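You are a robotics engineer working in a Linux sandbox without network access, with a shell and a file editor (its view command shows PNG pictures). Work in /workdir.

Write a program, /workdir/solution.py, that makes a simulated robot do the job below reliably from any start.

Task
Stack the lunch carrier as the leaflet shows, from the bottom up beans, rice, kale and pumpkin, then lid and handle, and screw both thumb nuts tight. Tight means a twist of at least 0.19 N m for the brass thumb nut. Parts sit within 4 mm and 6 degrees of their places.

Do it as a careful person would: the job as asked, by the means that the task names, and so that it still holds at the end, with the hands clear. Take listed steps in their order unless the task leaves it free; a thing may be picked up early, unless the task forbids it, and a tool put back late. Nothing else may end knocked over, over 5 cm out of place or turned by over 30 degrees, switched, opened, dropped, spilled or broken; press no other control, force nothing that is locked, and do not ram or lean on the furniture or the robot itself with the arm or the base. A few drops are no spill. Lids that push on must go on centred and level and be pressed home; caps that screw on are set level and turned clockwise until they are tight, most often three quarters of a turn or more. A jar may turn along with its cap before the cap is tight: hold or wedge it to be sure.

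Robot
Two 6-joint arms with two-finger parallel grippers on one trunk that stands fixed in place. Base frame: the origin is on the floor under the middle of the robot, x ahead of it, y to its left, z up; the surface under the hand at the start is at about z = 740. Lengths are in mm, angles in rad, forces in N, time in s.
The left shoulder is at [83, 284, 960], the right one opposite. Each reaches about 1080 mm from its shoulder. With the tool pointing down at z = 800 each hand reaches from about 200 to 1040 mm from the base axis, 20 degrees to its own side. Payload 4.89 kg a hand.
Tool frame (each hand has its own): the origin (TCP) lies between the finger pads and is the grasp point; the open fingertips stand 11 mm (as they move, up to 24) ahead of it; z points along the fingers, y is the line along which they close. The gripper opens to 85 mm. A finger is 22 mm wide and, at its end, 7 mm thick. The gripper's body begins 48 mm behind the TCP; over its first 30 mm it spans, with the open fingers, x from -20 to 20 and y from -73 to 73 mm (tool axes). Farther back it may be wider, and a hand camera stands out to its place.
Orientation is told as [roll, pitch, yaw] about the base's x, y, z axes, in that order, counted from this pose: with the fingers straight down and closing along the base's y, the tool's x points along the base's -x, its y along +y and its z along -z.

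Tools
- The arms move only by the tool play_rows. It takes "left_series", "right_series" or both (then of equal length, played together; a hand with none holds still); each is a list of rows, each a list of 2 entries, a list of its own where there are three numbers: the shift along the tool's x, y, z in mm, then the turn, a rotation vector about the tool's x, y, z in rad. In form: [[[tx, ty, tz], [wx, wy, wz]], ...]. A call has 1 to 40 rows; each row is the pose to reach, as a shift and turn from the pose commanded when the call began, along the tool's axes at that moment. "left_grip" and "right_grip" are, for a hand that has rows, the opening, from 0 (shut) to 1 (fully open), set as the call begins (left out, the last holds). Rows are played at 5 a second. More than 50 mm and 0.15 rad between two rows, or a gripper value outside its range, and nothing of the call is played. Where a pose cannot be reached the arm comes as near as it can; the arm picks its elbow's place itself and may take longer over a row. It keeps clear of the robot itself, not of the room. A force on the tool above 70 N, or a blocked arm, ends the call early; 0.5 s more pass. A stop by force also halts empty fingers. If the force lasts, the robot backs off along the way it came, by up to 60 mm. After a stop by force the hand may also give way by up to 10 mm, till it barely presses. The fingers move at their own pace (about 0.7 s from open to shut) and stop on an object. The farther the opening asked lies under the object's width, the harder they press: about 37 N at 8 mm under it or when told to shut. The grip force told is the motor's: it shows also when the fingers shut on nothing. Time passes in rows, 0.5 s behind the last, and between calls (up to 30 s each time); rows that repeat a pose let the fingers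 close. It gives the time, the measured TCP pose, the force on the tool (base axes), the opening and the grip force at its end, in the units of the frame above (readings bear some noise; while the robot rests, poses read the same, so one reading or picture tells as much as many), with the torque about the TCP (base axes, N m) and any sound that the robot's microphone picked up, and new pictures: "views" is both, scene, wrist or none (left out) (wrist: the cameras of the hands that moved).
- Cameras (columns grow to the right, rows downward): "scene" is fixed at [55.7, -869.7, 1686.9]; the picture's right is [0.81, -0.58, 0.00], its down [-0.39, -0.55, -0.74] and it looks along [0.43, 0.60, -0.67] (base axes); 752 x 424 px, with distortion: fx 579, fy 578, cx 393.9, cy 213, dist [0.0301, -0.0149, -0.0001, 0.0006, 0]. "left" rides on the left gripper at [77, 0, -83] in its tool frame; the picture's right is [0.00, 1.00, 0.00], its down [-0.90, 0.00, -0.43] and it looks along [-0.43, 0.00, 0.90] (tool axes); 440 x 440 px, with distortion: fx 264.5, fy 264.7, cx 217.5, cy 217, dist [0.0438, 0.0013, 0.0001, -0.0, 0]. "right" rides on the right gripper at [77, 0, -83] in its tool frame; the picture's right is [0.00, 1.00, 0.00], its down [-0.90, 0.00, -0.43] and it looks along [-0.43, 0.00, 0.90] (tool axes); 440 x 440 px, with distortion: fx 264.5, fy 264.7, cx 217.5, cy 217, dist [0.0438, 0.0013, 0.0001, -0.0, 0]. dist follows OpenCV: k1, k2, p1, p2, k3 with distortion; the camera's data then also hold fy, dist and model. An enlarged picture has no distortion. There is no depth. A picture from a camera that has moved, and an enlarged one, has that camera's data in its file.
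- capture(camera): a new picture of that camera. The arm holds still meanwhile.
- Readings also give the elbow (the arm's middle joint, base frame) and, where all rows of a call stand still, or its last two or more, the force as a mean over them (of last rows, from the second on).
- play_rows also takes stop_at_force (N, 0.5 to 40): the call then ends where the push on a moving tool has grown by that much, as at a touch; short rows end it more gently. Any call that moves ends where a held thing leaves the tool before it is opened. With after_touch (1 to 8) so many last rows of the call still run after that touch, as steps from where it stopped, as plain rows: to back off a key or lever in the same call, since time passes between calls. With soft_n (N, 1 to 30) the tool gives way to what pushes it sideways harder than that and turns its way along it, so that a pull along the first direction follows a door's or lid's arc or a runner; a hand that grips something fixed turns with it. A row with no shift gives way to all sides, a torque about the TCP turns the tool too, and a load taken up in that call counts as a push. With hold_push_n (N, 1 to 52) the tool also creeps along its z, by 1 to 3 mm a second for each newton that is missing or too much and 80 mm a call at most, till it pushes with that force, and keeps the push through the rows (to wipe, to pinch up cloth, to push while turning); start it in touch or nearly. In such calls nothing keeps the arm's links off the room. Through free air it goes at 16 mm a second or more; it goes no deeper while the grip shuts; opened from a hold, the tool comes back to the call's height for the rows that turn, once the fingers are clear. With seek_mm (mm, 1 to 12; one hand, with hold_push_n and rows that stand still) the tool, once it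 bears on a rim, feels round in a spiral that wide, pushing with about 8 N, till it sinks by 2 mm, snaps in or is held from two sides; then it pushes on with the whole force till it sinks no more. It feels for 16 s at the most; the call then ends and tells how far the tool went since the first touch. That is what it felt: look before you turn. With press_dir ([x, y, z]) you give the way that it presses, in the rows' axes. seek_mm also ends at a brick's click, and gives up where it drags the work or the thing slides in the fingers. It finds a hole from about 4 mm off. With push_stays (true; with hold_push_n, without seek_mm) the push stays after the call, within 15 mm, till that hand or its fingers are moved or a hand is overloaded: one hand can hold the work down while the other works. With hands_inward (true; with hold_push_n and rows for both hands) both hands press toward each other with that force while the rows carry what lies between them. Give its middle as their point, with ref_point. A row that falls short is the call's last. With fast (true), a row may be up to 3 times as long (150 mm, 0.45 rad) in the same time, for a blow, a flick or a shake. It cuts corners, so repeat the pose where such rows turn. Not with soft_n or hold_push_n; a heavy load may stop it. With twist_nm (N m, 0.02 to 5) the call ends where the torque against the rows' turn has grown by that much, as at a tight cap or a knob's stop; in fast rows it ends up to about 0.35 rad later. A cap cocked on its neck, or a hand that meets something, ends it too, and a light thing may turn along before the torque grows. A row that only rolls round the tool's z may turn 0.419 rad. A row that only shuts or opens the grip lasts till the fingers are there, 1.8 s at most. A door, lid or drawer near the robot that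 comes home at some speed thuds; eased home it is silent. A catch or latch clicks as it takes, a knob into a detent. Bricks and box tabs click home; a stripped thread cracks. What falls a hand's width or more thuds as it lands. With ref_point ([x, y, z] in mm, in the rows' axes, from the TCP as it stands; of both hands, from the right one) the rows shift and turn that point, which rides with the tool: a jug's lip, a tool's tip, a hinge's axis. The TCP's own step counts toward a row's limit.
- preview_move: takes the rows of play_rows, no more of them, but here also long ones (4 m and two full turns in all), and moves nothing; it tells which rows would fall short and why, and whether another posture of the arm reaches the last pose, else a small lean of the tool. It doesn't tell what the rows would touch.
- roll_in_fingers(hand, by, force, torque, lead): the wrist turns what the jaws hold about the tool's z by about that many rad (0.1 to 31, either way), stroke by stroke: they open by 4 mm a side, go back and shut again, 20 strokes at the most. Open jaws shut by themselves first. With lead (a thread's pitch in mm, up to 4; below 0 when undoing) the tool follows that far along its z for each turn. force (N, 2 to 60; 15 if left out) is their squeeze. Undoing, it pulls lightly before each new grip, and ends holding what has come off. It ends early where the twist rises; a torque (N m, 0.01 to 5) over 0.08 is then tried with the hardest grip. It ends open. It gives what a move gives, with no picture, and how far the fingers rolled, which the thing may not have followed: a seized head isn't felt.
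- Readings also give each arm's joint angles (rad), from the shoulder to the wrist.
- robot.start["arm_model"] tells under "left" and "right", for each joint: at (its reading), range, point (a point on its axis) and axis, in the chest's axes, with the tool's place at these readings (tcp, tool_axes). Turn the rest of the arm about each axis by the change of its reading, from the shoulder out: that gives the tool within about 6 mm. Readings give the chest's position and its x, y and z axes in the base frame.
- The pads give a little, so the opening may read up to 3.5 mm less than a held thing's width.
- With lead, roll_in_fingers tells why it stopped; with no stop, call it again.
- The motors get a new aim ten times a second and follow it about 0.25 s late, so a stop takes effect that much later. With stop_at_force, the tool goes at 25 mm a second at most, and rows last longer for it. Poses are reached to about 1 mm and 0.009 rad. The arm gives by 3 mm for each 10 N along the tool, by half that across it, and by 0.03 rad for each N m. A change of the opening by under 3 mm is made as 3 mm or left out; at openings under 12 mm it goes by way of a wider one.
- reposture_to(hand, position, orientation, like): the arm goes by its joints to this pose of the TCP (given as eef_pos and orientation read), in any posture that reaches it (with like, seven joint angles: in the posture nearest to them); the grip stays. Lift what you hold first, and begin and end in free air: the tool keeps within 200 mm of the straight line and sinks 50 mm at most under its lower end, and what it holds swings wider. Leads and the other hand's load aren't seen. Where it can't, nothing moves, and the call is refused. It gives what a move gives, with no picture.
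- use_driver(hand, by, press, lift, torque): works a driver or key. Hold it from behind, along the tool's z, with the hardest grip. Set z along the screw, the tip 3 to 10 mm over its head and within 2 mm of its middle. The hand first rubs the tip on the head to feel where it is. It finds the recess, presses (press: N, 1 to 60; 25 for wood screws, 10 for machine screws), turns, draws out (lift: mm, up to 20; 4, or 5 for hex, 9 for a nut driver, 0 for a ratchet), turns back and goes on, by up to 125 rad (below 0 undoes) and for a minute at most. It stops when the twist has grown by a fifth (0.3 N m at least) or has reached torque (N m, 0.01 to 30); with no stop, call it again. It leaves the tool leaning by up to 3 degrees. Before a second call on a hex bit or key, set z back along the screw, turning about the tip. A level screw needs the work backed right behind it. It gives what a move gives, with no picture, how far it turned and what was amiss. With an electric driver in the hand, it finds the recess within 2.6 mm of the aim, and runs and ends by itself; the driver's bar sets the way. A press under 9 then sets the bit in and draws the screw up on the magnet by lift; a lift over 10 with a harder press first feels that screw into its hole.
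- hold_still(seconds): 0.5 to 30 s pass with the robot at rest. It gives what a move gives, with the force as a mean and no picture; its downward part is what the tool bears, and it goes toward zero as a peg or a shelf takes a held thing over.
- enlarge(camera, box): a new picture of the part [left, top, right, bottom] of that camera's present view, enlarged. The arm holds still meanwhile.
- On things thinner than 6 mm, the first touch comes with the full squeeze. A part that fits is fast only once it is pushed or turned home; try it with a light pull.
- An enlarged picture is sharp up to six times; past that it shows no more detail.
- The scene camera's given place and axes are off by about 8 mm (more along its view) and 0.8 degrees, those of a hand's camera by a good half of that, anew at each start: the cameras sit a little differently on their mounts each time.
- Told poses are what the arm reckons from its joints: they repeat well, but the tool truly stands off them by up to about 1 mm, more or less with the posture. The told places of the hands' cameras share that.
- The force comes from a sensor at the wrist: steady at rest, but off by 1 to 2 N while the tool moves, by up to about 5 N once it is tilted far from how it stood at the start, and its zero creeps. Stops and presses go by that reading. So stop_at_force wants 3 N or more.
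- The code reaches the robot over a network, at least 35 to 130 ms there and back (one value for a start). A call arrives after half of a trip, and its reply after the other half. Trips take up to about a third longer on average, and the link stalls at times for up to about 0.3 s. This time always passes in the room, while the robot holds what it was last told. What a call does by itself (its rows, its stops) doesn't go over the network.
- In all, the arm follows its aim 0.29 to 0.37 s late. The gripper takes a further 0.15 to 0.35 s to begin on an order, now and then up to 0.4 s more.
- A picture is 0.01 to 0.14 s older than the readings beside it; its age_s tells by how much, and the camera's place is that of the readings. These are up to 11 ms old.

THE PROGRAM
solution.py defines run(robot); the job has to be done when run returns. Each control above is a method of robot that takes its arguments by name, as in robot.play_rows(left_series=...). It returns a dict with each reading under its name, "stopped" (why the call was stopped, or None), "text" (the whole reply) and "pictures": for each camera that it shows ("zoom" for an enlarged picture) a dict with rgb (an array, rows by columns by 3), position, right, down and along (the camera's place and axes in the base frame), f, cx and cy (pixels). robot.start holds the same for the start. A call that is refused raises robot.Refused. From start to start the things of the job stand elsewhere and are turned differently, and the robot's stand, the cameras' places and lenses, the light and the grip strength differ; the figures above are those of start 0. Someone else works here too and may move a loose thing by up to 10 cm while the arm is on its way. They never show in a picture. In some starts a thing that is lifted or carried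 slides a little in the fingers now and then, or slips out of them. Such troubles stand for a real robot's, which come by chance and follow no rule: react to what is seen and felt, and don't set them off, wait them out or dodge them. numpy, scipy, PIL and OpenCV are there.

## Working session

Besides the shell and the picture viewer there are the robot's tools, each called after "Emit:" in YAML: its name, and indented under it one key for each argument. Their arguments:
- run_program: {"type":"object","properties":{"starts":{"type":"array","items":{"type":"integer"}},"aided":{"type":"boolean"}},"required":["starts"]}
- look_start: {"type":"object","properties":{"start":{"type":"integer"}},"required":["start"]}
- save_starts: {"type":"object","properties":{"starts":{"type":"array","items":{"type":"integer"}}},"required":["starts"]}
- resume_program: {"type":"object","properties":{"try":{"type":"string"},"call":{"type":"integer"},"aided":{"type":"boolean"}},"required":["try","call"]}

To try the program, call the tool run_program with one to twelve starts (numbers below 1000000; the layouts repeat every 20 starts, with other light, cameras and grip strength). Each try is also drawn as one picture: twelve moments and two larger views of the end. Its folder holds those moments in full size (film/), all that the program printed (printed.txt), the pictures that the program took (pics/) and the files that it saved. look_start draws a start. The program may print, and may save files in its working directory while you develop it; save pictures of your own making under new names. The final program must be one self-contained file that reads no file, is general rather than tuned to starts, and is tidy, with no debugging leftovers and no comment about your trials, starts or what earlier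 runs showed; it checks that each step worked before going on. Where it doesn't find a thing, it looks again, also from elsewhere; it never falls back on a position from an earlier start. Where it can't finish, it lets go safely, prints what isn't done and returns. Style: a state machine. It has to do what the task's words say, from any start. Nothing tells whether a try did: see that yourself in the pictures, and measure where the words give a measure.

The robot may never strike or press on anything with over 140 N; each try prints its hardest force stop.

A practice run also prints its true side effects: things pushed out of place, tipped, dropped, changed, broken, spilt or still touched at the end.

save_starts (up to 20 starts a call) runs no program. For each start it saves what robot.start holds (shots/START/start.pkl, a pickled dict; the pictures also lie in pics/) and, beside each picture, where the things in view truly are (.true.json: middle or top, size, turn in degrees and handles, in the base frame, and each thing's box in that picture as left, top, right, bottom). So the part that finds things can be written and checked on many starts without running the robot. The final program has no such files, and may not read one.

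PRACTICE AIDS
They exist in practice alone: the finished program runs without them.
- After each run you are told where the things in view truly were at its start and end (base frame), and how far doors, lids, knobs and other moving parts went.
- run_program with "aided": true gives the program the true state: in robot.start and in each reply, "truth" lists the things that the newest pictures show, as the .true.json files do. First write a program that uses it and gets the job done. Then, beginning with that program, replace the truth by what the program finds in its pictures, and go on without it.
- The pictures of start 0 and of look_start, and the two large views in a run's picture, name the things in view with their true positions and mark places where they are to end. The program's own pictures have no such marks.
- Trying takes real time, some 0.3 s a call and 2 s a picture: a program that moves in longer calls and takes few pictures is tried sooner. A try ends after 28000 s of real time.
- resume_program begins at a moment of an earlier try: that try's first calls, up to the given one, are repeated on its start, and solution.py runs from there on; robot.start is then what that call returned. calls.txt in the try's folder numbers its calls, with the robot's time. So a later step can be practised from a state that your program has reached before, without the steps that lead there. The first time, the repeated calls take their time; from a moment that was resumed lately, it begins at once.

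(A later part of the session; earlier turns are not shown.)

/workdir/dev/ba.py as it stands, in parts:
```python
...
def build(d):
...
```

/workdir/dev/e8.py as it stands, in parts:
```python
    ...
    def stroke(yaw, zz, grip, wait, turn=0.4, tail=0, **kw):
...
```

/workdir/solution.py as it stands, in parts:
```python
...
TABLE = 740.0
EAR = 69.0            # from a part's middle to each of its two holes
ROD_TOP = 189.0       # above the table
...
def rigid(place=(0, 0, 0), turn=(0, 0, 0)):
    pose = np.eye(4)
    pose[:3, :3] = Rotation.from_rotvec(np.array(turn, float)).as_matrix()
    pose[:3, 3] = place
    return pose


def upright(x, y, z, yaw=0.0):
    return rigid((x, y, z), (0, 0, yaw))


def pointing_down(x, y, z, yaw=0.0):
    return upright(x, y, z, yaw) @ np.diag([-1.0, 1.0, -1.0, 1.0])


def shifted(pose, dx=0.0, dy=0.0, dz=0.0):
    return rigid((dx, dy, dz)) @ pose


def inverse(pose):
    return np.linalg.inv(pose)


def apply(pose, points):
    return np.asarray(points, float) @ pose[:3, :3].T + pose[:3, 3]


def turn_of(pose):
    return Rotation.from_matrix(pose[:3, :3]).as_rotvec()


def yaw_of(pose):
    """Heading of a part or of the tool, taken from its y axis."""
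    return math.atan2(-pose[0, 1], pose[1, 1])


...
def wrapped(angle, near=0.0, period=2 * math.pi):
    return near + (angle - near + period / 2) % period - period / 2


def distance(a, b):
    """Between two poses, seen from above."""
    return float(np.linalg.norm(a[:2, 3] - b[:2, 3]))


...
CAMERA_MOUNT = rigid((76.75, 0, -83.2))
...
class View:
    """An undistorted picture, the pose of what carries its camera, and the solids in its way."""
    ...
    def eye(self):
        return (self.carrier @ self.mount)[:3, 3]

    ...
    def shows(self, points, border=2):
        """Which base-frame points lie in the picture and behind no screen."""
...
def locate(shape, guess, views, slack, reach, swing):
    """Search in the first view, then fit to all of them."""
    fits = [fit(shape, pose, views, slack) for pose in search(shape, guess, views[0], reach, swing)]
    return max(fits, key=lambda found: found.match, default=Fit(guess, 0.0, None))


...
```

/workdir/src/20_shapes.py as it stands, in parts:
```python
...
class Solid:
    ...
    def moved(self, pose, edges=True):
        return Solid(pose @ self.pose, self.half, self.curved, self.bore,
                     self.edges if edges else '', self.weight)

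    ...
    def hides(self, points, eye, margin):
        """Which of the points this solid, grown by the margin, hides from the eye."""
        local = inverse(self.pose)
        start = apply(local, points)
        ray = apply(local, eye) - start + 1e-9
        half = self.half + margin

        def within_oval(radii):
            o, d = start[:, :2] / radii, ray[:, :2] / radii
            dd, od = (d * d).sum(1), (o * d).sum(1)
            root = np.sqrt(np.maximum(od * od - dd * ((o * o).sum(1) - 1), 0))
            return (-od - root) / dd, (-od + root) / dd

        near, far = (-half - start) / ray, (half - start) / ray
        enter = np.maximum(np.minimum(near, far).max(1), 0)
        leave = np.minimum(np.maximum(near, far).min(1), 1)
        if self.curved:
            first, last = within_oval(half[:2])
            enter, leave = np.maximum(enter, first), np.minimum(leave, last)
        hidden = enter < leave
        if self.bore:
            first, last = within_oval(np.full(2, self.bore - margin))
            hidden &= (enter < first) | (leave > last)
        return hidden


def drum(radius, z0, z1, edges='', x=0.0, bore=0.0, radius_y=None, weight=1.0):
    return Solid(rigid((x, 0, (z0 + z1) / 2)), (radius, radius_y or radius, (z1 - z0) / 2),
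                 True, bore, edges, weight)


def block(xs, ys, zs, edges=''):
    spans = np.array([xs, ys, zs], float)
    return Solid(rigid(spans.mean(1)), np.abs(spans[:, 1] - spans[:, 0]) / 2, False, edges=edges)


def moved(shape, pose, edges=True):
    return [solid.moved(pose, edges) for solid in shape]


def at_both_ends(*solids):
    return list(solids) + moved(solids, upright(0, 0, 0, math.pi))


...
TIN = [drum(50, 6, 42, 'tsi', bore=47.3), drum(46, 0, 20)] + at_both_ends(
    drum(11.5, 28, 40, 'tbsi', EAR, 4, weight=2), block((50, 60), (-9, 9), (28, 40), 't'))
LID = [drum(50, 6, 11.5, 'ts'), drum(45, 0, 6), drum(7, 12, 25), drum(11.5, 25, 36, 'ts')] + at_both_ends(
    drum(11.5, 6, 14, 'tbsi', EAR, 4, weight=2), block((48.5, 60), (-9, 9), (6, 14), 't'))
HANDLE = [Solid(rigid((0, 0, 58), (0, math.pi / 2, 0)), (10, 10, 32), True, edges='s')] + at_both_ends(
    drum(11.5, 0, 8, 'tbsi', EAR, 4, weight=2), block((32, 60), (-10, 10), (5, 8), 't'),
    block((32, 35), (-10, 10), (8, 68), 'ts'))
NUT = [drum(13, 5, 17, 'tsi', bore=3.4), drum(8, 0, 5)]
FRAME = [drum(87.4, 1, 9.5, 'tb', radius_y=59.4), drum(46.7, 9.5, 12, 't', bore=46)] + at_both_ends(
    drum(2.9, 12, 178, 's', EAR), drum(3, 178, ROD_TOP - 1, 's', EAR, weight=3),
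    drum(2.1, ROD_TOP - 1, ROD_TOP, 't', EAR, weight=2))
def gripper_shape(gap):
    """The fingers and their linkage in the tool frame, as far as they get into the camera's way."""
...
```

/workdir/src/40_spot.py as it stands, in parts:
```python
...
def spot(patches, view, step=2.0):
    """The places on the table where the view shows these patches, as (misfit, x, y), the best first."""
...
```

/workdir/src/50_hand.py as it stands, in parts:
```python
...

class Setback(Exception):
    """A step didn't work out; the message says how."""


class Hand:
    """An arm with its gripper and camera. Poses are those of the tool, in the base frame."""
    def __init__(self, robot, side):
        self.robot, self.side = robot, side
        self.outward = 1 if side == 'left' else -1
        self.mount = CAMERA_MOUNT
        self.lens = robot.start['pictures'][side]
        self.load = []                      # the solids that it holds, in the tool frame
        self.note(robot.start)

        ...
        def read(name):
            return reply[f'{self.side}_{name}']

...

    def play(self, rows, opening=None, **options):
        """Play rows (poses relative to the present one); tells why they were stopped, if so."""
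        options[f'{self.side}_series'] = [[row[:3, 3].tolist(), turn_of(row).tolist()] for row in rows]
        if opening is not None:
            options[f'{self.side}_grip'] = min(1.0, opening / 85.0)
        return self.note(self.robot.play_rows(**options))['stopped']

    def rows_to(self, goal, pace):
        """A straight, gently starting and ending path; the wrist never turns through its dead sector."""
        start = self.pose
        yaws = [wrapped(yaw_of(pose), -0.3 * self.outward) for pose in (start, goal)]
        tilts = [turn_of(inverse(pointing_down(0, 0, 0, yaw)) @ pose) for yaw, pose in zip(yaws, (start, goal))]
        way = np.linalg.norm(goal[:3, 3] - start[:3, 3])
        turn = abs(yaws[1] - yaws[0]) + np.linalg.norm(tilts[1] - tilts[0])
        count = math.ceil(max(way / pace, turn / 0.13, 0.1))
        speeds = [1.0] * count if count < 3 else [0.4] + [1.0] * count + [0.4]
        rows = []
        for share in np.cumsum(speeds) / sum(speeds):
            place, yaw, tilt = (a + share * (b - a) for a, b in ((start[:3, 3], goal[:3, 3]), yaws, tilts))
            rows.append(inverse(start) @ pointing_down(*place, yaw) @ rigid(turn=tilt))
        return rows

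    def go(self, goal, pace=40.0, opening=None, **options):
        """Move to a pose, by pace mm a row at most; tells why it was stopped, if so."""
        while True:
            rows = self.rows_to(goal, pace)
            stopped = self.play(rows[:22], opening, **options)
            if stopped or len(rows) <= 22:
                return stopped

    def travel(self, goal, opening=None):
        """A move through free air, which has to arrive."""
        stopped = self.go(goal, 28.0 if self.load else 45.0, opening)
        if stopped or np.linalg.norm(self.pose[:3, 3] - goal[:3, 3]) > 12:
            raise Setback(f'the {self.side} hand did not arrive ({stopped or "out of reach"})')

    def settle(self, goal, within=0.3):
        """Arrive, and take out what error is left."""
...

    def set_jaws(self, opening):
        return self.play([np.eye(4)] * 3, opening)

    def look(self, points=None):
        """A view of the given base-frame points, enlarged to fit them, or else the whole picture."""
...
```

```bash
cd /workdir && python3 - <<'E'
p='src/20_shapes.py'; s=open(p).read()
s=s.replace('''        return hidden


def drum''','''        return hidden

    def distance_to(self, points):
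        local = apply(inverse(self.pose), points)
        beyond = np.abs(local) - self.half
        if self.curved:
            beyond[:, 0] = (np.linalg.norm(local[:, :2] / self.half[:2], axis=1) - 1) * self.half[:2].min()
            beyond[:, 1] = 0
        return np.linalg.norm(np.maximum(beyond, 0), axis=1)


def drum''')
s=s.replace('''def at_both_ends(''','''def extent(shape, pose, margin=0.0):
    """Points that span the shape at that pose."""
    signs = np.array(list(itertools.product((-1, 1), repeat=3)))
    return np.concatenate([apply(pose @ solid.pose, signs * (solid.half + margin)) for solid in shape])


def at_both_ends(''')
open(p,'w').write(s)

p='src/50_hand.py'; s=open(p).read()
s=s.replace('''class Setback(Exception):''','''CARRY_HEIGHT = 1050.0       # of the TCP, where anything that it holds passes over the carrier


class Setback(Exception):''')
s=s.replace('''        self.mount = CAMERA_MOUNT
''','''        self.base = np.add(robot.start['chest position'], robot.start['arm_model'][side]['point'][0])
        self.mid_yaw = -0.3 * self.outward  # the middle of the wrist's range
        self.mount = CAMERA_MOUNT
''')
s=s.replace("wrapped(yaw_of(pose), -0.3 * self.outward)","wrapped(yaw_of(pose), self.mid_yaw)")
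s=s.replace('''    def play(self, rows''','''    def spare_reach(self, pose):
        """How much farther out the arm could hold the tool, pointing down at this height."""
        rise = pose[2, 3] + 242 - self.base[2]
        limit = math.hypot(math.sqrt(max(817 ** 2 - rise ** 2, 0)) + 100, 134)
        return limit - np.linalg.norm(pose[:2, 3] - self.base[:2])

    def wrist_turn(self, pose):
        return abs(wrapped(yaw_of(pose) - self.mid_yaw))

    def at_height(self, pose, z):
        """The upright pose over that one, drawn in as far as the arm's reach demands."""
        pose = pointing_down(*pose[:2, 3], z, yaw_of(pose))
        inward = self.base[:2] - pose[:2, 3]
        return shifted(pose, *inward / np.linalg.norm(inward) * max(0, 12 - self.spare_reach(pose)))

    def bulk(self, pose, opening):
        """Balls (middles, radii) that enclose fingers, gripper, camera and wrist at that pose."""
        balls = [(0, side * (opening / 2 + 5), z, 12) for side in (-1, 1) for z in (10, -10, -30)]
        balls += [(0, y, z, 24) for y in (-52, -26, 0, 26, 52) for z in (-68, -95)]
        balls += [(0, 0, z, 48) for z in (-130, -170, -210)] + [(77, 0, -95, 30), (45, 0, -110, 30)]
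        balls = np.array(balls, float)
        out = np.r_[pose[:2, 3] - self.base[:2], 0]
        length = np.linalg.norm(out)
        ahead = apply(upright(0, 0, 0, self.outward * math.asin(134 / length)), out / length)
        aside = self.outward * np.cross((0, 0, 1), ahead)
        wrist = [pose[:3, 3] + (0, 0, 242) - back * ahead + side * aside
                 for back, side in ((0, 0), (50, 0), (100, -40), (100, 0), (100, 45), (100, 90), (100, 134), (150, 134))]
        return np.r_[apply(pose, balls[:, :3]), wrist], np.r_[balls[:, 3], [48] * len(wrist)]

    def clearance(self, pose, opening, solids):
        middles, radii = self.bulk(pose, opening)
        return min((solid.distance_to(middles) - radii).min() for solid in solids)

    def play(self, rows''')
s=s.replace('''    def set_jaws(self, opening):
        return self.play([np.eye(4)] * 3, opening)
''','''    def lower(self, depth, pace, force):
        """Go straight down until something is touched; tells why it stopped, if so."""
        return self.go(shifted(self.pose, dz=-depth), pace, stop_at_force=force)

    def rise(self):
        """Go straight up, as far as the arm's reach allows, to the carrying height."""
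        if self.pose[2, 3] < 850 and self.spare_reach(shifted(self.pose, dz=CARRY_HEIGHT - self.pose[2, 3])) < 12:
            self.travel(self.at_height(self.pose, 870))
        if self.pose[2, 3] < CARRY_HEIGHT - 5:
            upright_pose = self.at_height(self.pose, CARRY_HEIGHT)
            self.travel(shifted(self.pose, *(upright_pose[:3, 3] - self.pose[:3, 3])))

    def set_jaws(self, opening):
        return self.play([np.eye(4)] * 4, opening)

    def vantage(self, points, yaw, lowest):
        """The pose that has the camera most nearly and closely over the points, with all of them in sight."""
        points = np.asarray(points, float)
        pose = pointing_down(0, 0, lowest, yaw)
        pose = shifted(pose, *(points.mean(0) - (pose @ self.mount)[:3, 3])[:2])
        steps = np.arange(-150, 151, 10)
        shifts = np.array(list(itertools.product(steps, steps, range(0, 161, 20))), float)
        view = View(self.lens, pose, self.mount, moved(gripper_shape(self.gap) + self.load, pose))
        shown = view.shows((points - shifts[:, None]).reshape(-1, 3), border=12).reshape(len(shifts), -1).mean(1)
        cost = np.linalg.norm(shifts[:, :2], axis=1) + 0.8 * shifts[:, 2] - 5000 * shown
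        poses = (shifted(pose, *shifts[k]) for k in np.argsort(cost))
        return next((pose for pose in poses if self.spare_reach(pose) > 12), self.at_height(pose, lowest))
''')
open(p,'w').write(s)
E
cat > src/45_parts.py <<'E'


# ---------------------------------------------------------------- the parts

# grips: tool poses in the part's frame; opening, width: of the jaws around it and on it;
# mouth: height of its holes' lower ends; swing: how far its heading can be off before it looks the same.
Kind = namedtuple('Kind', 'shape grips opening width mouth swing')
# seat: where it belongs, in the carrier's frame.
Part = namedtuple('Part', 'name kind patches seat')

TINS = Kind(TIN, [pointing_down(0, y, 48, yaw) for y in (-48.5, 48.5) for yaw in (0, math.pi)], 21, 5.2, 28, math.pi / 2)
LIDS = Kind(LID, [pointing_down(0, 0, 43, side * math.pi / 2) for side in (-1, 1)], 47, 24.1, 6, math.pi / 2)
HANDLES = Kind(HANDLE, [pointing_down(0, 0, 64.5, side * math.pi / 2) for side in (-1, 1)], 85, 69.9, 0, math.pi / 2)
NUTS = Kind(NUT, [pointing_down(0, 0, 26.5, k * math.pi / 8) for k in range(16)], 44, 25.9, 0, 0.0)


def bare_table(inner, outer, height):
    return Patch(inner, outer, height, (-0.1, 0, 0), 0.3)


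def tin(name, food, enamel, height):
    return Part(name, TINS, [Patch(0, 35, 20, food, 0.4), Patch(46, 50, 40, enamel, 0.5)], upright(0, 0, height))


def nut(name, x):
    return Part(name, NUTS, [Patch(5, 11, 17, (-0.65, 0.24, -0.74), 0.4), bare_table(21, 28, 17)], upright(x, 0, 184))


PARTS = [
    tin('bean tin', (-1.48, 0.46, -0.21), (-0.64, -0.15, 0.31), 12),
    tin('rice tin', (-0.04, 0.07, -0.11), (-0.56, 0.47, -0.03), 48),
    tin('kale tin', (-1.40, -0.30, -0.53), (-0.32, 0.11, -0.47), 84),
    tin('pumpkin tin', (-0.85, 0.57, -0.80), (-0.58, -0.13, -0.23), 120),
    Part('lid', LIDS, [Patch(0, 8, 36, (-1.12, 0.03, -0.02), 0.3), Patch(28, 44, 12, (0.33, 0.02, -0.04), 0.12),
                       bare_table(56, 66, 12)], upright(0, 0, 156)),
    Part('handle', HANDLES, [Patch(0, 8, 60, (-0.63, 0.42, -0.29), 0.25), Patch(14, 26, 60, (-0.3, 0.14, -0.1), 0.4),
                             bare_table(38, 50, 60)], upright(0, 0, 170)),
    nut('first nut', EAR),
    nut('second nut', -EAR),
]
FRAME_PATCHES = [Patch(0, 55, 10, (-0.78, -0.02, 0.02), 0.2), Patch(62, 84, 10, (-0.45, 0, 0), 0.5), bare_table(92, 104, 10)]

STANDING = (4, 4, 0.3, 0.003, 0.003, 0.08)      # how far the fit may move a thing that stands on the table
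GOOD_MATCH = 0.6


def find(shape, patches, swing, views, avoid=()):
    """The pose of a thing on the table, by its colours and then its edges; None if no view shows it."""
    sightings = [(*sighting, view) for view in views for sighting in spot(patches, view)]
    for _, x, y, view in sorted(sightings, key=lambda sighting: sighting[0])[:4]:
        guess = upright(x, y, TABLE)
        if all(distance(guess, pose) > 30 for pose in avoid):
            found = locate(shape, guess, [view], STANDING, 35 if shape is FRAME else 20 if swing else 10, swing)
            if found.match > GOOD_MATCH:
                return found.pose
    return None
E
cat > src/60_job.py <<'E'


# ---------------------------------------------------------------- the job

SURVEYS = [[(715, 270, 0.0), (505, 270, 0.0)],          # TCP x, outward y and yaw, round by round
           [(640, 90, 0.0), (620, 450, 0.0), (400, 300, 0.0)],
           [(700, 200, 0.7), (520, 380, -0.7), (430, 120, 0.3)]]
CALIBRATION = [(-1.9, 30, -50, 1040), (-1.0, 10, 60, 1075), (0.0, -25, 0, 1120),     # yaw, x, y off the frame, z
               (0.0, 20, -70, 1050), (1.0, 35, 0, 1030), (1.9, 15, 55, 1060)]
STROKE = 0.6            # rad to either side, within which the fingers clear the handle
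SNUG, TIGHT = 0.1, 0.25     # N m; the latter keeps a margin over the 0.19 asked for


class Job:
    """A state machine: each state is a method that does one step, checks it and returns the next state."""

    def __init__(self, robot):
        self.robot = robot
        self.hands = [Hand(robot, 'left'), Hand(robot, 'right')]
        self.hand = None            # the one at work; the other is parked
        self.frame = None           # the carrier's pose
        self.lying = {}             # name: pose of each loose part, as last seen
        self.stacked = []
        self.held = None            # the present part's pose in the tool frame, while it is held
        self.views = []
        self.rounds = 0             # of the survey, since it last found what it sought
        self.tries = 0              # at fitting the present part
        self.setbacks = 0

    def run(self):
        state = self.start
        while state:
            try:
                state = state()
            except (Setback, self.robot.Refused) as setback:
                print(f'{self.part.name}: {setback}')
                self.setbacks += 1
                if state == self.give_up or self.setbacks > 3:
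                    return
                state = self.recover

    @property
    def part(self):
        return PARTS[min(len(self.stacked), len(PARTS) - 1)]

    # ------------------------------------------------------------ helpers

    def park(self, hand):
        hand.rise()
        beside = 0 if self.frame is None else hand.outward * self.frame[1, 3] + 350
        hand.travel(pointing_down(340, hand.outward * max(430, beside), 1180))

    def work_with(self, hand):
        if self.hand not in (None, hand):
            self.park(self.hand)
        self.hand = hand
        return hand

    def on_carrier(self, edges=True):
        """The solids of the parts stacked so far, in the carrier's frame."""
        return [solid for part in self.stacked for solid in moved(part.kind.shape, part.seat, edges)]

    def obstacles(self):
        solids = moved(FRAME + self.on_carrier(), self.frame)
        for part in PARTS:
            if part.name in self.lying and part is not self.part:
                solids += moved(part.kind.shape, self.lying[part.name])
        return solids

    def take_stock(self, views, parts):
        """Note where these views show the parts; tells whether they show the present one."""
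        for part in parts:
            self.lying.pop(part.name, None)
        for part in parts:
            pose = find(part.kind.shape, part.patches, part.kind.swing, views, [self.frame, *self.lying.values()])
            if pose is not None:
                self.lying[part.name] = pose
        return self.part.name in self.lying

    def choose_grip(self):
        """The hand and the grip that keep farthest from other things and from the arm's limits."""
        kind, solids = self.part.kind, self.obstacles()
        options = []
        for hand, grip in itertools.product(self.hands, kind.grips):
            pose = self.lying[self.part.name] @ grip
            spare = min(hand.spare_reach(pose), hand.spare_reach(shifted(self.frame, dz=280)))
            if spare > 0 and hand.wrist_turn(pose) < 2.3:
                way = [pose] + [hand.at_height(pose, z) for z in (830, 870, 930, 990)]
                room = min(hand.clearance(step, kind.opening, solids) for step in way)
                farthest = hand.bulk(pose, kind.opening)[0][:, 0].max()
                cost = (-4 * min(room, 25) - min(spare, 50) - 0.03 * spare + 0.3 * max(farthest, 880)
                        + 4 * hand.wrist_turn(pose) - 5 * (hand is self.hand))
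                options.append((cost, room, hand, grip))
        if not options:
            raise Setback('it lies out of reach')
        _, room, hand, grip = min(options, key=lambda option: option[0])
        if room < 0:
            raise Setback('there is no room to grip it')
        return hand, grip

    def measure_grip(self):
        """Find how the part sits in the fingers, where it may have slid or swung."""
        hand, kind = self.hand, self.part.kind
        if abs(hand.gap - kind.width) > 3:
            raise Setback('it is no longer in the fingers')
        hand.load = []
        shape = moved(kind.shape, self.held)
        view = hand.look(extent(shape, hand.pose, 5))
        hand.load = shape
        pads = rigid((0, 0, 15))
        shape = moved(shape, inverse(pads))
        slack = (2, 0.7, 2, 0.01, 0.04, 0.03) if kind.swing else (2, 0.7, 2, 0.005, 0.02, 0.001)
        found = fit(shape, hand.pose @ pads, [view], slack, (8, 5, 3, 2, 1.5, 1, 1))
        if found.match < 0.8:
            starts = [rigid((0, 0, slide), (0, swing, 0)) for slide in (0, 4, 8, 12) for swing in (-0.16, -0.08, 0, 0.08, 0.16)]
            fits = [fit(shape, hand.pose @ pads @ start, [view], slack, (8, 5, 3, 2, 1.5, 1)) for start in starts]
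            found = max([found] + fits, key=lambda each: each.match)
        if found.match < 0.5:
            raise Setback('its place in the fingers cannot be made out')
        self.held = inverse(hand.pose) @ found.pose @ inverse(pads) @ self.held
        hand.load = moved(kind.shape, self.held)

    def sight_carrier(self, yaw, ends=(EAR, -EAR)):
        """Look at the rods from as near as the hand can get, and correct the carrier's pose."""
        hand = self.hand
        top = extent(FRAME + self.on_carrier(), self.frame)[:, 2].max()
        hang = extent(gripper_shape(hand.gap) + hand.load, np.eye(4))[:, 2].max()
        tips = [drum(7, ROD_TOP - 14, ROD_TOP + 2, x=x) for x in ends]
        pose = hand.vantage(extent(tips, self.frame), yaw, top + hang + 18)
        if distance(hand.pose, pose) > 160:
            hand.rise()
            hand.travel(hand.at_height(pose, max(CARRY_HEIGHT, pose[2, 3])))
        hand.travel(pose)
        whole = FRAME + self.on_carrier()
        views = [hand.look(extent(whole, self.frame, 8))]
        found = locate(whole, self.frame, views, (3, 3, 1, 0.004, 0.004, 0.05), 8, 0.1)
        if found.match < 0.5:
            raise Setback('the carrier is not where it was')
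        views += [hand.look(extent([tip], found.pose, 5)) for tip in tips]
        found = fit(FRAME + self.on_carrier(edges=False), found.pose, views, (1.5, 1.5, 1, 0.004, 0.004, 0.02), (6, 4, 2.5, 1.5, 1))
        if found.match < 0.45:
            raise Setback('the rods cannot be made out')
        self.frame = upright(*apply(found.pose, (0, 0, ROD_TOP))[:2], TABLE, yaw_of(found.pose))

    def tool_over_seat(self, height):
        """The tool's pose that has the held part level over its seat, with its holes that high over the rods."""
        part, hand = self.part, self.hand
        seat = self.frame @ part.seat
        seat[2, 3] = TABLE + ROD_TOP + height - part.kind.mouth
        if part.kind is NUTS:
            tool = self.nut_pose(part)
            return shifted(tool, *(seat - tool @ self.held)[:3, 3])
        poses = [seat @ upright(0, 0, 0, turn) @ inverse(self.held) for turn in (0, math.pi)]
        return min(poses, key=lambda pose: hand.wrist_turn(pose) - 0.03 * min(hand.spare_reach(pose), 50))

    def nut_pose(self, part, turn=0.0):
        """The tool's pose on a nut that sits on its rod, turned that far from the middle of its stroke."""
        yaw = wrapped(yaw_of(self.frame), self.hand.mid_yaw, math.pi)
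        return pointing_down(*(self.frame @ part.seat)[:2, 3], TABLE + 207.5, yaw + turn)

    def screw(self, part, twist, strokes):
        """Turn a nut clockwise, stroke by stroke, up to that twist; gives the twist at the end of each stroke."""
        hand, twists = self.hand, []
        still = [np.eye(4)]
        for _ in range(strokes):
            back = inverse(hand.pose) @ self.nut_pose(part, STROKE)
            hand.play(still * 3 + [rigid(turn=turn_of(back) * (0, 0, share)) for share in (0.27, 0.54, 0.8)] + [back], 35.5)
            zero = hand.twist
            hand.play(still * 4 + [rigid(turn=(0, 0, 2 * STROKE * k / 3)) for k in (1, 2, 3)], 0, twist_nm=twist + 0.03)
            if abs(hand.gap - NUTS.width) > 3:
                raise Setback('the fingers find no nut on the rod')
            twists.append(abs(hand.twist - zero))
            if twists[-1] >= twist:
                break
        return twists

    def let_go(self, opening):
        self.hand.set_jaws(opening)
        self.held, self.hand.load = None, []

    # ------------------------------------------------------------ states

    def start(self):
        for hand in sorted(self.hands, key=lambda each: -each.outward * each.pose[1, 3]):
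            self.park(hand)
        return self.survey

    def survey(self):
        """Look over the whole table, from new places each round."""
        if self.rounds >= len(SURVEYS):
            return self.give_up
        self.views = []
        for hand in sorted(self.hands, key=lambda each: each is not self.hand):
            self.work_with(hand).rise()
            for x, y, yaw in SURVEYS[self.rounds]:
                hand.travel(hand.at_height(pointing_down(x, hand.outward * y, 0, hand.outward * yaw), 1180), 85)
                self.views.append((hand, hand.look()))
        self.rounds += 1
        if self.frame is None:
            self.frame = find(FRAME, FRAME_PATCHES, math.pi / 2, [view for _, view in self.views])
            return self.survey if self.frame is None else self.calibrate
        return self.list_parts

    def calibrate(self):
        """Find how each hand's camera sits on its mount, by looking at the empty frame from all round."""
        for hand in sorted(self.hands, key=lambda each: each is not self.hand):
            self.work_with(hand)
            views, pose = [], self.frame
            for yaw, x, y, z in CALIBRATION:
                goal = pointing_down(*self.frame[:2, 3], z, hand.mid_yaw + yaw) @ rigid((-x, -y, 0))
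                hand.travel(hand.at_height(goal, z))
                views.append(hand.look(extent(FRAME, pose, 10)))
                if len(views) == 1:
                    pose = locate(FRAME, pose, views, STANDING, 25, 0.15).pose
                pose, _, hand.mount = fit(FRAME, pose, views, (8, 8, 0.02, 0.001, 0.001, 0.03), (10, 7, 5, 3, 2, 1.5, 1),
                                          mount_slack=(4, 4, 4, 0.007, 0.007, 0.007))
                for view in views:
                    view.mount = hand.mount
            self.frame = upright(*pose[:2, 3], TABLE, yaw_of(pose))
        return self.list_parts

    def list_parts(self):
        for hand, view in self.views:
            view.mount = hand.mount
        if not self.take_stock([view for _, view in self.views], PARTS[len(self.stacked):]):
            return self.survey
        self.rounds = 0
        return self.approach

    def approach(self):
        """Go over the part and see whether it is still there."""
        part = self.part
        if part.name not in self.lying:
            return self.survey
        hand, self.grip = self.choose_grip()
        self.work_with(hand).rise()
        before = self.lying[part.name]
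        hand.travel(hand.at_height(before @ self.grip, CARRY_HEIGHT), part.kind.opening)
        if not self.take_stock([hand.look()], [part]):
            return self.survey
        now = self.lying[part.name]
        turn = wrapped(yaw_of(now) - yaw_of(before), 0, math.pi) if part.kind.swing else 0.0
        self.lying[part.name] = upright(*now[:3, 3], yaw_of(before) + turn)
        return self.pick if distance(now, before) < 12 and abs(turn) < 0.15 else self.approach

    def pick(self):
        """Look once more from close by, then grip the part and lift it."""
        hand, part, kind = self.hand, self.part, self.part.kind
        for _ in range(3):
            before = self.lying[part.name]
            goal = before @ self.grip
            hand.settle(hand.at_height(goal, goal[2, 3] + 55), 1.0)
            view = hand.look(extent(kind.shape, before, 8))
            found = locate(kind.shape, before, [view], STANDING, 6, min(kind.swing, 0.1))
            if found.match < GOOD_MATCH:
                raise Setback('it is not where it was seen')
            self.lying[part.name] = upright(*found.pose[:2, 3], TABLE, yaw_of(found.pose if kind.swing else before))
            if distance(found.pose, before) < 3:
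                break
        goal = self.lying[part.name] @ self.grip
        hand.settle(hand.at_height(goal, goal[2, 3] + 42), 0.5)
        if hand.go(goal, 5, stop_at_force=5):
            raise Setback('the fingers met something on their way down')
        hand.set_jaws(0)
        if abs(hand.gap - kind.width) > 2.5:
            raise Setback(f'the fingers shut at {hand.gap:.1f} mm')
        self.held = inverse(self.grip)
        hand.load = moved(kind.shape, self.held)
        hand.travel(hand.at_height(hand.pose, hand.pose[2, 3] + 60))
        self.measure_grip()
        hand.rise()
        return self.align

    def align(self):
        """Bring the part's holes right over the rods."""
        hand, part = self.hand, self.part
        ends = (part.seat[0, 3],) if part.kind is NUTS else (EAR, -EAR)
        self.sight_carrier(yaw_of(self.tool_over_seat(0)), ends)
        goal = self.tool_over_seat(12)
        if hand.pose[2, 3] > goal[2, 3] + 20:
            hand.travel(shifted(goal, dz=hand.pose[2, 3] - goal[2, 3]))
        hand.travel(goal)
        self.measure_grip()
        hand.settle(self.tool_over_seat(4))
        return self.set_nut if part.kind is NUTS else self.thread

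    def thread(self):
        """Lower the part down the rods until it rests on its seat."""
        hand, part = self.hand, self.part

        def height():
            return (hand.pose @ self.held)[2, 3] - TABLE - part.seat[2, 3]

        before = self.held
        stopped = hand.lower(10, 2, 3)
        self.measure_grip()
        ends = [(EAR, 0, 0), (-EAR, 0, 0)]
        if stopped or np.abs(apply(self.held, ends) - apply(before, ends)).max() > 2.5:
            raise Setback('its holes missed the rods')
        stopped = height() > 8 and hand.lower(height() - 6, 5, 6)
        if not stopped:
            hand.lower(height() + 4, 1.5, 5)
        if height() > 2.5:
            raise Setback(f'it stopped {height():.0f} mm over its seat')
        self.let_go(part.kind.opening)
        hand.rise()
        return self.inspect

    def set_nut(self):
        """Set the nut on its rod."""
        hand, part = self.hand, self.part
        hand.lower(14, 1.5, 4)
        hand.play([np.eye(4)] * 3, hold_push_n=6)
        height = (hand.pose @ self.held)[2, 3] - TABLE - part.seat[2, 3]
        if height > 2.5:
            raise Setback(f'it stopped {height:.0f} mm over its seat')
        self.let_go(35.5)
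        hand.settle(self.nut_pose(part))
        return self.run_down

    def run_down(self):
        """Turn the nut most of the way down, so that the handle stays level until both nuts are on."""
        self.screw(self.part, SNUG, 24)
        self.hand.set_jaws(35.5)
        self.hand.rise()
        self.stacked.append(self.part)
        self.lying.pop(self.part.name, None)
        return self.tighten if len(self.stacked) == len(PARTS) else self.approach

    def inspect(self):
        """See that the part sits where it belongs."""
        hand, part = self.hand, self.part
        seat = self.frame @ part.seat
        view = hand.look(extent(part.kind.shape, seat, 8))
        view.screens += moved(FRAME + self.on_carrier(), self.frame)
        found = locate(part.kind.shape, seat, [view], (2, 2, 3, 0.02, 0.02, 0.03), 4, 0.05)
        if found.match < 0.5 or np.linalg.norm((found.pose - seat)[:3, 3]) > 4:
            raise Setback('it is not seen on its seat')
        self.stacked.append(part)
        self.lying.pop(part.name, None)
        return self.approach

    def tighten(self):
        """Tighten the nuts by turns until both hold."""
        hand = self.hand
        first, second = PARTS[-2:]
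        for part, twist in ((second, SNUG), (first, TIGHT), (second, TIGHT), (first, TIGHT)):
            hand.travel(hand.at_height(self.nut_pose(part), 1020), 35.5)
            hand.settle(shifted(self.nut_pose(part), dz=25))
            if hand.lower(25, 5, 5):
                raise Setback('the fingers met something on their way down')
            self.screw(part, twist, 16)
            hand.set_jaws(35.5)
            hand.travel(hand.at_height(hand.pose, 1020))
        return self.finish

    def recover(self):
        hand = self.hand
        if self.held is not None and abs(hand.gap - self.part.kind.width) < 3:
            hand.rise()
            return self.align
        self.let_go(self.part.kind.opening)
        hand.rise()
        return self.approach

    def finish(self):
        self.park(self.hand)

    def give_up(self):
        self.park(self.hand)


def run(robot):
    Job(robot).run()
E
cat > dev/wrap.py <<'E'


# ======== development wrapper ========
import pickle, time, traceback
_L = dict(log=[], reply=None, truth=None, state='', clock=0)
def _say(p): return '(%.1f %.1f %.1f yaw %.1f tilt %.1f %.1f)' % (*p[:3, 3], math.degrees(yaw_of(p)), math.degrees(p[2, 0]), math.degrees(p[2, 1]))
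def _true(name, near=None):
    ts = [t for t in _L['truth'] or [] if name in t['name']]
    if not ts: return None
    ps = [upright(*t['centre'][:2], t['foot_top_z'][0], math.radians(t['yaw'])) for t in ts]
    return min(ps, key=lambda p: 0 if near is None else np.linalg.norm((p - near)[:3, 3]))
def _err(pose, name):
    t = _true(name, pose)
    if t is None: return ''
    d = (pose - t)[:3, 3]
    return 'err[%.1f %.1f %.1f %.1f]' % (*d, 0 if 'nut' in name else math.degrees(wrapped(yaw_of(pose) - yaw_of(t), 0, math.pi)))
def _key(part): return [w for w in ('bean', 'rice', 'kale', 'pumpkin', 'lid', 'handle', 'nut') if w in part.name][0]
def _hook(cls, name, after):
    f = getattr(cls, name)
    def g(self, *a, **k):
        r = f(self, *a, **k); after(self, r, *a, **k); return r
    g.__name__ = name; setattr(cls, name, g)
_fit = fit
def fit(*a, **k):
    r = _fit(*a, **k); _L.setdefault('m', []).append(r.match); return r
def _m():
    m = _L.get('m', []); _L['m'] = []
    return 'm ' + ' '.join('%.2f' % x for x in (m if len(m) < 6 else [m[0], max(m), m[-1]]))
def _state(name):
    f = getattr(Job, name)
    def g(self):
        _L['state'] = name; _L['job'] = self; _L['m'] = []
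        print('%6.0f #%d %s %s %s' % (_L['clock'], _L.get('n', 0), name, self.part.name, self.hand.side if self.hand else ''))
        r = f(self)
        if name == 'calibrate':
            for h in self.hands:
                d = inverse(CAMERA_MOUNT) @ h.mount; print('    mount', np.round(d[:3, 3], 1), np.round(turn_of(d) * 1000, 1))
            print('    frame', _say(self.frame), _err(self.frame, 'frame'), _m())
        if name in ('approach', 'inspect'): print('    ', _m())
        return r
    g.__name__ = name; setattr(Job, name, g)
for _n in [n for n in 'start survey calibrate list_parts approach pick align thread set_nut run_down inspect tighten recover put_back find_carrier finish give_up'.split() if hasattr(Job, n)]: _state(_n)
_hook(Job, 'measure_grip', lambda s, r: print('    held', _say(inverse(s.held) ), 'gap %.1f' % s.hand.gap, _err(s.hand.pose @ s.held, _key(s.part)), _m()))
_hook(Job, 'sight_carrier', lambda s, r, *a, **k: print('    carrier', _say(s.frame), _err(s.frame, 'frame'), _m()))
_hook(Job, 'screw', lambda s, r, *a, **k: print('    twists', np.round(r, 2).tolist()))
_hook(Job, 'choose_grip', lambda s, r: print('    grip', r[0].side, _say(s.lying[s.part.name] @ r[1]), 'spare %.0f' % r[0].spare_reach(s.lying[s.part.name] @ r[1])))
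_hook(Hand, 'lower', lambda s, r, *a: print('    lower', np.round(a, 1), 'z %.1f' % s.pose[2, 3], 'F', s.force, (r or '')[:60]))
def _looked(s, v, *a):
    j = _L.get('job'); p = _L['reply']['pictures']['zoom']
    _L['log'].append(dict(state=_L['state'], part=j.part.name, side=s.side, pic=p, truth=_L['truth'], tool=v.carrier, mount=v.mount, gap=s.gap, held=j.held,
                          frame=j.frame, stacked=len(j.stacked), lying=dict(j.lying), n=_L.get('n')))
_hook(Hand, 'look', _looked)
class _Robot:
    def __init__(self, r): self.r = r; self.start = r.start; self.Refused = r.Refused
    def __getattr__(self, n):
        f = getattr(self.r, n)
        def g(**k):
            r = f(**k); _L['reply'] = r; _L['clock'] = r.get('clock', _L['clock']); _L['n'] = _L.get('n', 0) + 1
            if n == 'enlarge': _L['truth'] = r.get('truth')
            if r.get('stopped') and 'stop_at_force' not in k and 'twist_nm' not in k: print('    STOP', r['stopped'][:150])
            for line in r.get('text', '').split('\n'):
                if any(w in line for w in ('thud', 'crack', 'short')) and n != 'enlarge': print('    TEXT', line[:160])
            return r
        return g
_run = run
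def run(robot):
    try: _run(_Robot(robot))
    except Exception: print(traceback.format_exc())
    pickle.dump(_L['log'], open('log.pkl', 'wb'))
    print('end clock', _L['clock'], 'calls', _L.get('n'), 'pictures', len(_L['log']))
E
cat > dev/build.sh <<'E'
#!/bin/bash
# dev/build.sh [extra files appended]   (no arguments: the final program)
cd /workdir && cat src/*.py "$@" > solution.py && python3 -c "import ast;ast.parse(open('solution.py').read())" && wc -l solution.py
E
chmod +x dev/build.sh; dev/build.sh dev/wrap.py; python3 -c "
import pickle;print(pickle.load(open('/workdir/shots/0/start.pkl','rb'))['arm_model']['right']['point'])"
```

```text
1060 solution.py
[[60.0, -420.0, 0.0], [13.0, -290.3, 0.0], [13.0, -290.3, 0.0], [197.0, -362.9, 398.3], [559.5, -231.4, 327.4], [516.2, -112.0, 327.4], [610.2, -77.9, 227.5]]
```

Emit:
run_program:
  starts: [30,23]
  aided: true

```text
start 30: the program ran to its end; ended at 369 s after 233 calls; force stops 0; side effects: none; picture: runs/017_start30/film.png
truly, at the start (base frame, mm): lunch carrier frame middle [472.0, 41.0, 834.0], turned -29.0 degrees; blue bean tin middle [694.0, -153.0, 761.0], turned 163.0 degrees; red rice tin middle [581.0, 253.0, 761.0], turned -89.0 degrees; yellow kale tin middle [438.0, -178.0, 761.0], turned -177.0 degrees; green pumpkin tin middle [752.0, 267.0, 761.0], turned -83.0 degrees; lunch carrier lid middle [750.0, 49.0, 758.0], turned -91.0 degrees; lunch carrier handle middle [560.0, -276.0, 774.0], turned -12.0 degrees; brass thumb nut middle [494.0, 290.0, 748.0], turned -102.0 degrees; brass thumb nut middle [628.0, 425.0, 748.0], turned -18.0 degrees; lunch carrier leaflet middle [948.0, 15.0, 873.0], turned -88.0 degrees
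truly, at the end (base frame, mm): lunch carrier frame middle [471.0, 42.0, 834.0], turned -28.0 degrees; blue bean tin middle [471.0, 42.0, 773.0], turned 152.0 degrees; red rice tin middle [470.0, 42.0, 809.0], turned -28.0 degrees; yellow kale tin middle [471.0, 42.0, 845.0], turned 153.0 degrees; green pumpkin tin middle [472.0, 42.0, 881.0], turned -28.0 degrees; lunch carrier lid middle [750.0, 49.0, 758.0], turned -91.0 degrees; lunch carrier handle middle [560.0, -276.0, 774.0], turned -12.0 degrees; brass thumb nut middle [494.0, 290.0, 748.0], turned -102.0 degrees; brass thumb nut middle [628.0, 425.0, 748.0], turned -18.0 degrees
 0.85
   211 #132 align kale tin left
    carrier (472.0 41.9 740.0 yaw -28.0 tilt -0.0 0.0) err[1.0 -0.1 0.0 0.0] m 0.83 0.83 0.84 0.83
    held (-0.2 47.9 46.1 yaw -0.3 tilt 0.3 -0.2) gap 5.1 err[1.1 -0.2 3.4 -1.1] m 0.80 0.81 0.78
   222 #143 thread kale tin left
    lower [10  2  3] z 940.8 F [ 0.6  0.  -1.2] 
    held (-0.0 47.8 45.5 yaw -0.4 tilt 0.8 -0.3) gap 5.1 err[0.5 -0.1 4.0 -0.6] m 0.83
    lower [65.  5.  6.] z 875.8 F [ 0.2 -0.3 -1. ] 
    lower [10.   1.5  5. ] z 871.9 F [ 0.3 -0.3 -0.3] stopped in row 7 (left hand): the force on the tool changed 
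   234 #149 inspect kale tin left
     m 0.75 0.74 0.74
   234 #150 approach pumpkin tin left
    grip left (702.7 260.7 788.0 yaw -82.5 tilt 0.0 -0.1) spare 261
     m 0.90 0.69 0.90
   237 #152 pick pumpkin tin left
    held (-0.4 -47.7 45.8 yaw -0.1 tilt 0.9 -0.2) gap 5.1 err[0.3 -1.0 1.5 0.2] m 0.79 0.81 0.76
   252 #161 align pumpkin tin left
    carrier (471.7 41.2 740.0 yaw -28.0 tilt -0.0 0.0) err[0.7 -0.8 0.0 0.0] m 0.80 0.79 0.80 0.87
    held (-0.2 -47.2 44.6 yaw 0.2 tilt 1.4 0.1) gap 5.1 err[0.5 -1.0 5.1 0.8] m 0.85
   265 #173 thread pumpkin tin left
    lower [10  2  3] z 939.4 F [ 1.  -0.4 -1.1] 
    held (-0.5 -47.5 46.1 yaw 0.0 tilt -0.1 0.4) gap 5.1 err[-0.3 0.3 4.1 0.1] m 0.79 0.80 0.73
pumpkin tin: its holes missed the rods
   267 #175 recover pumpkin tin left
   270 #176 align pumpkin tin left
    carrier (472.0 41.5 740.0 yaw -28.0 tilt -0.0 0.0) err[1.0 -0.5 0.0 -0.0] m 0.80 0.81 0.80 0.87
    held (0.0 -47.1 44.3 yaw 0.4 tilt 1.3 0.7) gap 5.1 err[1.0 -0.8 3.0 0.6] m 0.82
   280 #187 thread pumpkin tin left
    lower [10  2  3] z 938.9 F [ 0.4 -0.2 -0.1] 
    held (-0.0 -47.0 44.6 yaw 0.3 tilt 0.7 1.1) gap 5.1 err[-0.2 -1.4 3.9 -0.2] m 0.80 0.81 0.75
    lower [27.9  5.   6. ] z 910.8 F [ 0.6 -0.3 -0.2] 
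    lower [9.8 1.5 5. ] z 907.3 F [-0.3  1.1 -0.6] stopped in row 7 (left hand): the force on the tool changed 
   291 #193 inspect pumpkin tin left
pumpkin tin: it is not seen on its seat
   291 #194 recover pumpkin tin left
   293 #195 approach pumpkin tin left
    grip left (704.8 260.8 788.0 yaw -81.9 tilt 0.0 0.0) spare 259
     m 
   296 #197 survey pumpkin tin left
   309 #206 list_parts pumpkin tin right
   309 #206 survey pumpkin tin right
   332 #219 list_parts pumpkin tin left
   332 #219 survey pumpkin tin left
   360 #232 list_parts pumpkin tin right
   360 #232 survey pumpkin tin right
   360 #232 give_up pumpkin tin right
end clock 369.1 calls 233 pictures 79

start 23: the program ran to its end; ended at 188 s after 114 calls; force stops 0; side effects: carrier bean is still touched; picture: runs/017_start23/film.png
truly, at the start (base frame, mm): lunch carrier frame middle [573.0, -57.0, 834.0], turned 174.0 degrees; blue bean tin middle [781.0, -365.0, 761.0], turned 175.0 degrees; red rice tin middle [588.0, 205.0, 761.0], turned -61.0 degrees; yellow kale tin middle [535.0, -267.0, 761.0], turned -82.0 degrees; green pumpkin tin middle [760.0, 208.0, 761.0], turned -106.0 degrees; lunch carrier lid middle [773.0, -163.0, 758.0], turned 105.0 degrees; lunch carrier handle middle [575.0, -395.0, 774.0], turned -175.0 degrees; brass thumb nut middle [902.0, 181.0, 748.0], turned 122.0 degrees; brass thumb nut middle [643.0, 357.0, 748.0], turned -89.0 degrees
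truly, at the end (base frame, mm): lunch carrier frame middle [573.0, -57.0, 834.0], turned 174.0 degrees; blue bean tin middle [573.0, -58.0, 774.0], turned 173.0 degrees; red rice tin middle [588.0, 205.0, 761.0], turned -61.0 degrees; yellow kale tin middle [535.0, -267.0, 761.0], turned -82.0 degrees; green pumpkin tin middle [760.0, 208.0, 761.0], turned -106.0 degrees; lunch carrier lid middle [773.0, -163.0, 758.0], turned 105.0 degrees; lunch carrier handle middle [575.0, -395.0, 774.0], turned -175.0 degrees; brass thumb nut middle [902.0, 181.0, 748.0], turned 122.0 degrees; brass thumb nut middle [643.0, 357.0, 748.0], turned -89.0 degrees; lunch carrier leaflet middle [1017.0, -78.0, 873.0], turned -90.0 degrees
lign bean tin right
    carrier (573.6 -57.4 740.0 yaw -6.0 tilt -0.0 0.0) err[0.6 -0.4 0.0 0.0] m 0.93 0.91 0.93 0.94
    held (0.4 -47.3 45.3 yaw 0.8 tilt 1.0 0.2) gap 5.1 err[0.7 -0.2 3.9 0.2] m 0.84
   105 #60 thread bean tin right
    lower [10  2  3] z 940.3 F [ 0.6 -0.2 -1.6] 
    held (0.5 -47.1 44.8 yaw 0.9 tilt 1.1 0.5) gap 5.1 err[1.7 -0.9 5.1 -0.0] m 0.88
    lower [137.1   5.    6. ] z 802.8 F [ 0.1 -0.3 -1.8] 
    lower [9.7 1.5 5. ] z 799.9 F [ 0.1 -0.1 -1.4] stopped in row 6 (right hand): the force on the tool changed
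bean tin: it stopped 3 mm over its seat
   116 #65 recover bean tin right
   119 #66 align bean tin right
    carrier (573.8 -57.3 740.0 yaw -6.1 tilt -0.0 0.0) err[0.8 -0.3 0.0 -0.1] m 0.92 0.83 0.92 0.93
    held (0.8 -47.2 45.0 yaw 0.9 tilt 1.9 0.4) gap 5.1 err[1.6 0.1 3.4 0.0] m 0.88
   127 #75 thread bean tin right
    lower [10  2  3] z 939.2 F [ 0.8 -0.5 -1.6] 
    held (0.8 -47.2 45.0 yaw 1.0 tilt 1.7 0.6) gap 5.1 err[0.7 -1.0 5.0 -0.0] m 0.89
    lower [136.   5.   6.] z 802.8 F [ 0.6 -0.1 -1.2] 
    lower [9.7 1.5 5. ] z 799.7 F [ 0.7  0.1 -1.5] stopped in row 7 (right hand): the force on the tool changed
bean tin: it stopped 3 mm over its seat
   139 #80 recover bean tin right
   142 #81 align bean tin right
    carrier (573.6 -57.1 740.0 yaw -6.1 tilt -0.0 0.0) err[0.6 -0.1 0.0 -0.1] m 0.93 0.92 0.92 0.95
    held (0.9 -47.3 45.0 yaw 1.0 tilt 2.2 0.6) gap 5.1 err[1.1 -0.6 2.6 1.0] m 0.86
   152 #92 thread bean tin right
    lower [10  2  3] z 939.7 F [ 0.3 -0.2 -1.7] 
    held (0.9 -47.2 45.1 yaw 1.0 tilt 2.0 0.7) gap 5.1 err[1.4 -1.3 4.7 0.9] m 0.89
    lower [136.7   5.    6. ] z 803.8 F [ 0.4 -0.4 -2. ] 
    lower [10.7  1.5  5. ] z 800.1 F [ 0.5 -0.2 -2. ] stopped in row 7 (right hand): the force on the tool changed
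bean tin: it stopped 3 mm over its seat
   164 #97 recover bean tin right
   166 #98 align bean tin right
    carrier (574.1 -57.8 740.0 yaw -6.1 tilt -0.0 0.0) err[1.1 -0.8 0.0 -0.1] m 0.91 0.84 0.91 0.93
    held (1.0 -47.2 44.9 yaw 1.0 tilt 2.3 0.6) gap 5.1 err[1.6 -1.0 3.4 0.9] m 0.85
   176 #109 thread bean tin right
    lower [10  2  3] z 939.5 F [ 0.4  0.  -1.7] 
    held (0.9 -47.3 45.2 yaw 1.0 tilt 2.1 0.7) gap 5.1 err[1.2 -1.0 3.5 0.9] m 0.85
    lower [136.5   5.    6. ] z 802.9 F [ 0.5  0.  -1.6] 
    lower [10.   1.5  5. ] z 800.1 F [ 0.1 -0.3 -1.7] stopped in row 7 (right hand): the force on the tool changed
bean tin: it stopped 3 mm over its seat
end clock 188.0 calls 114 pictures 39
```

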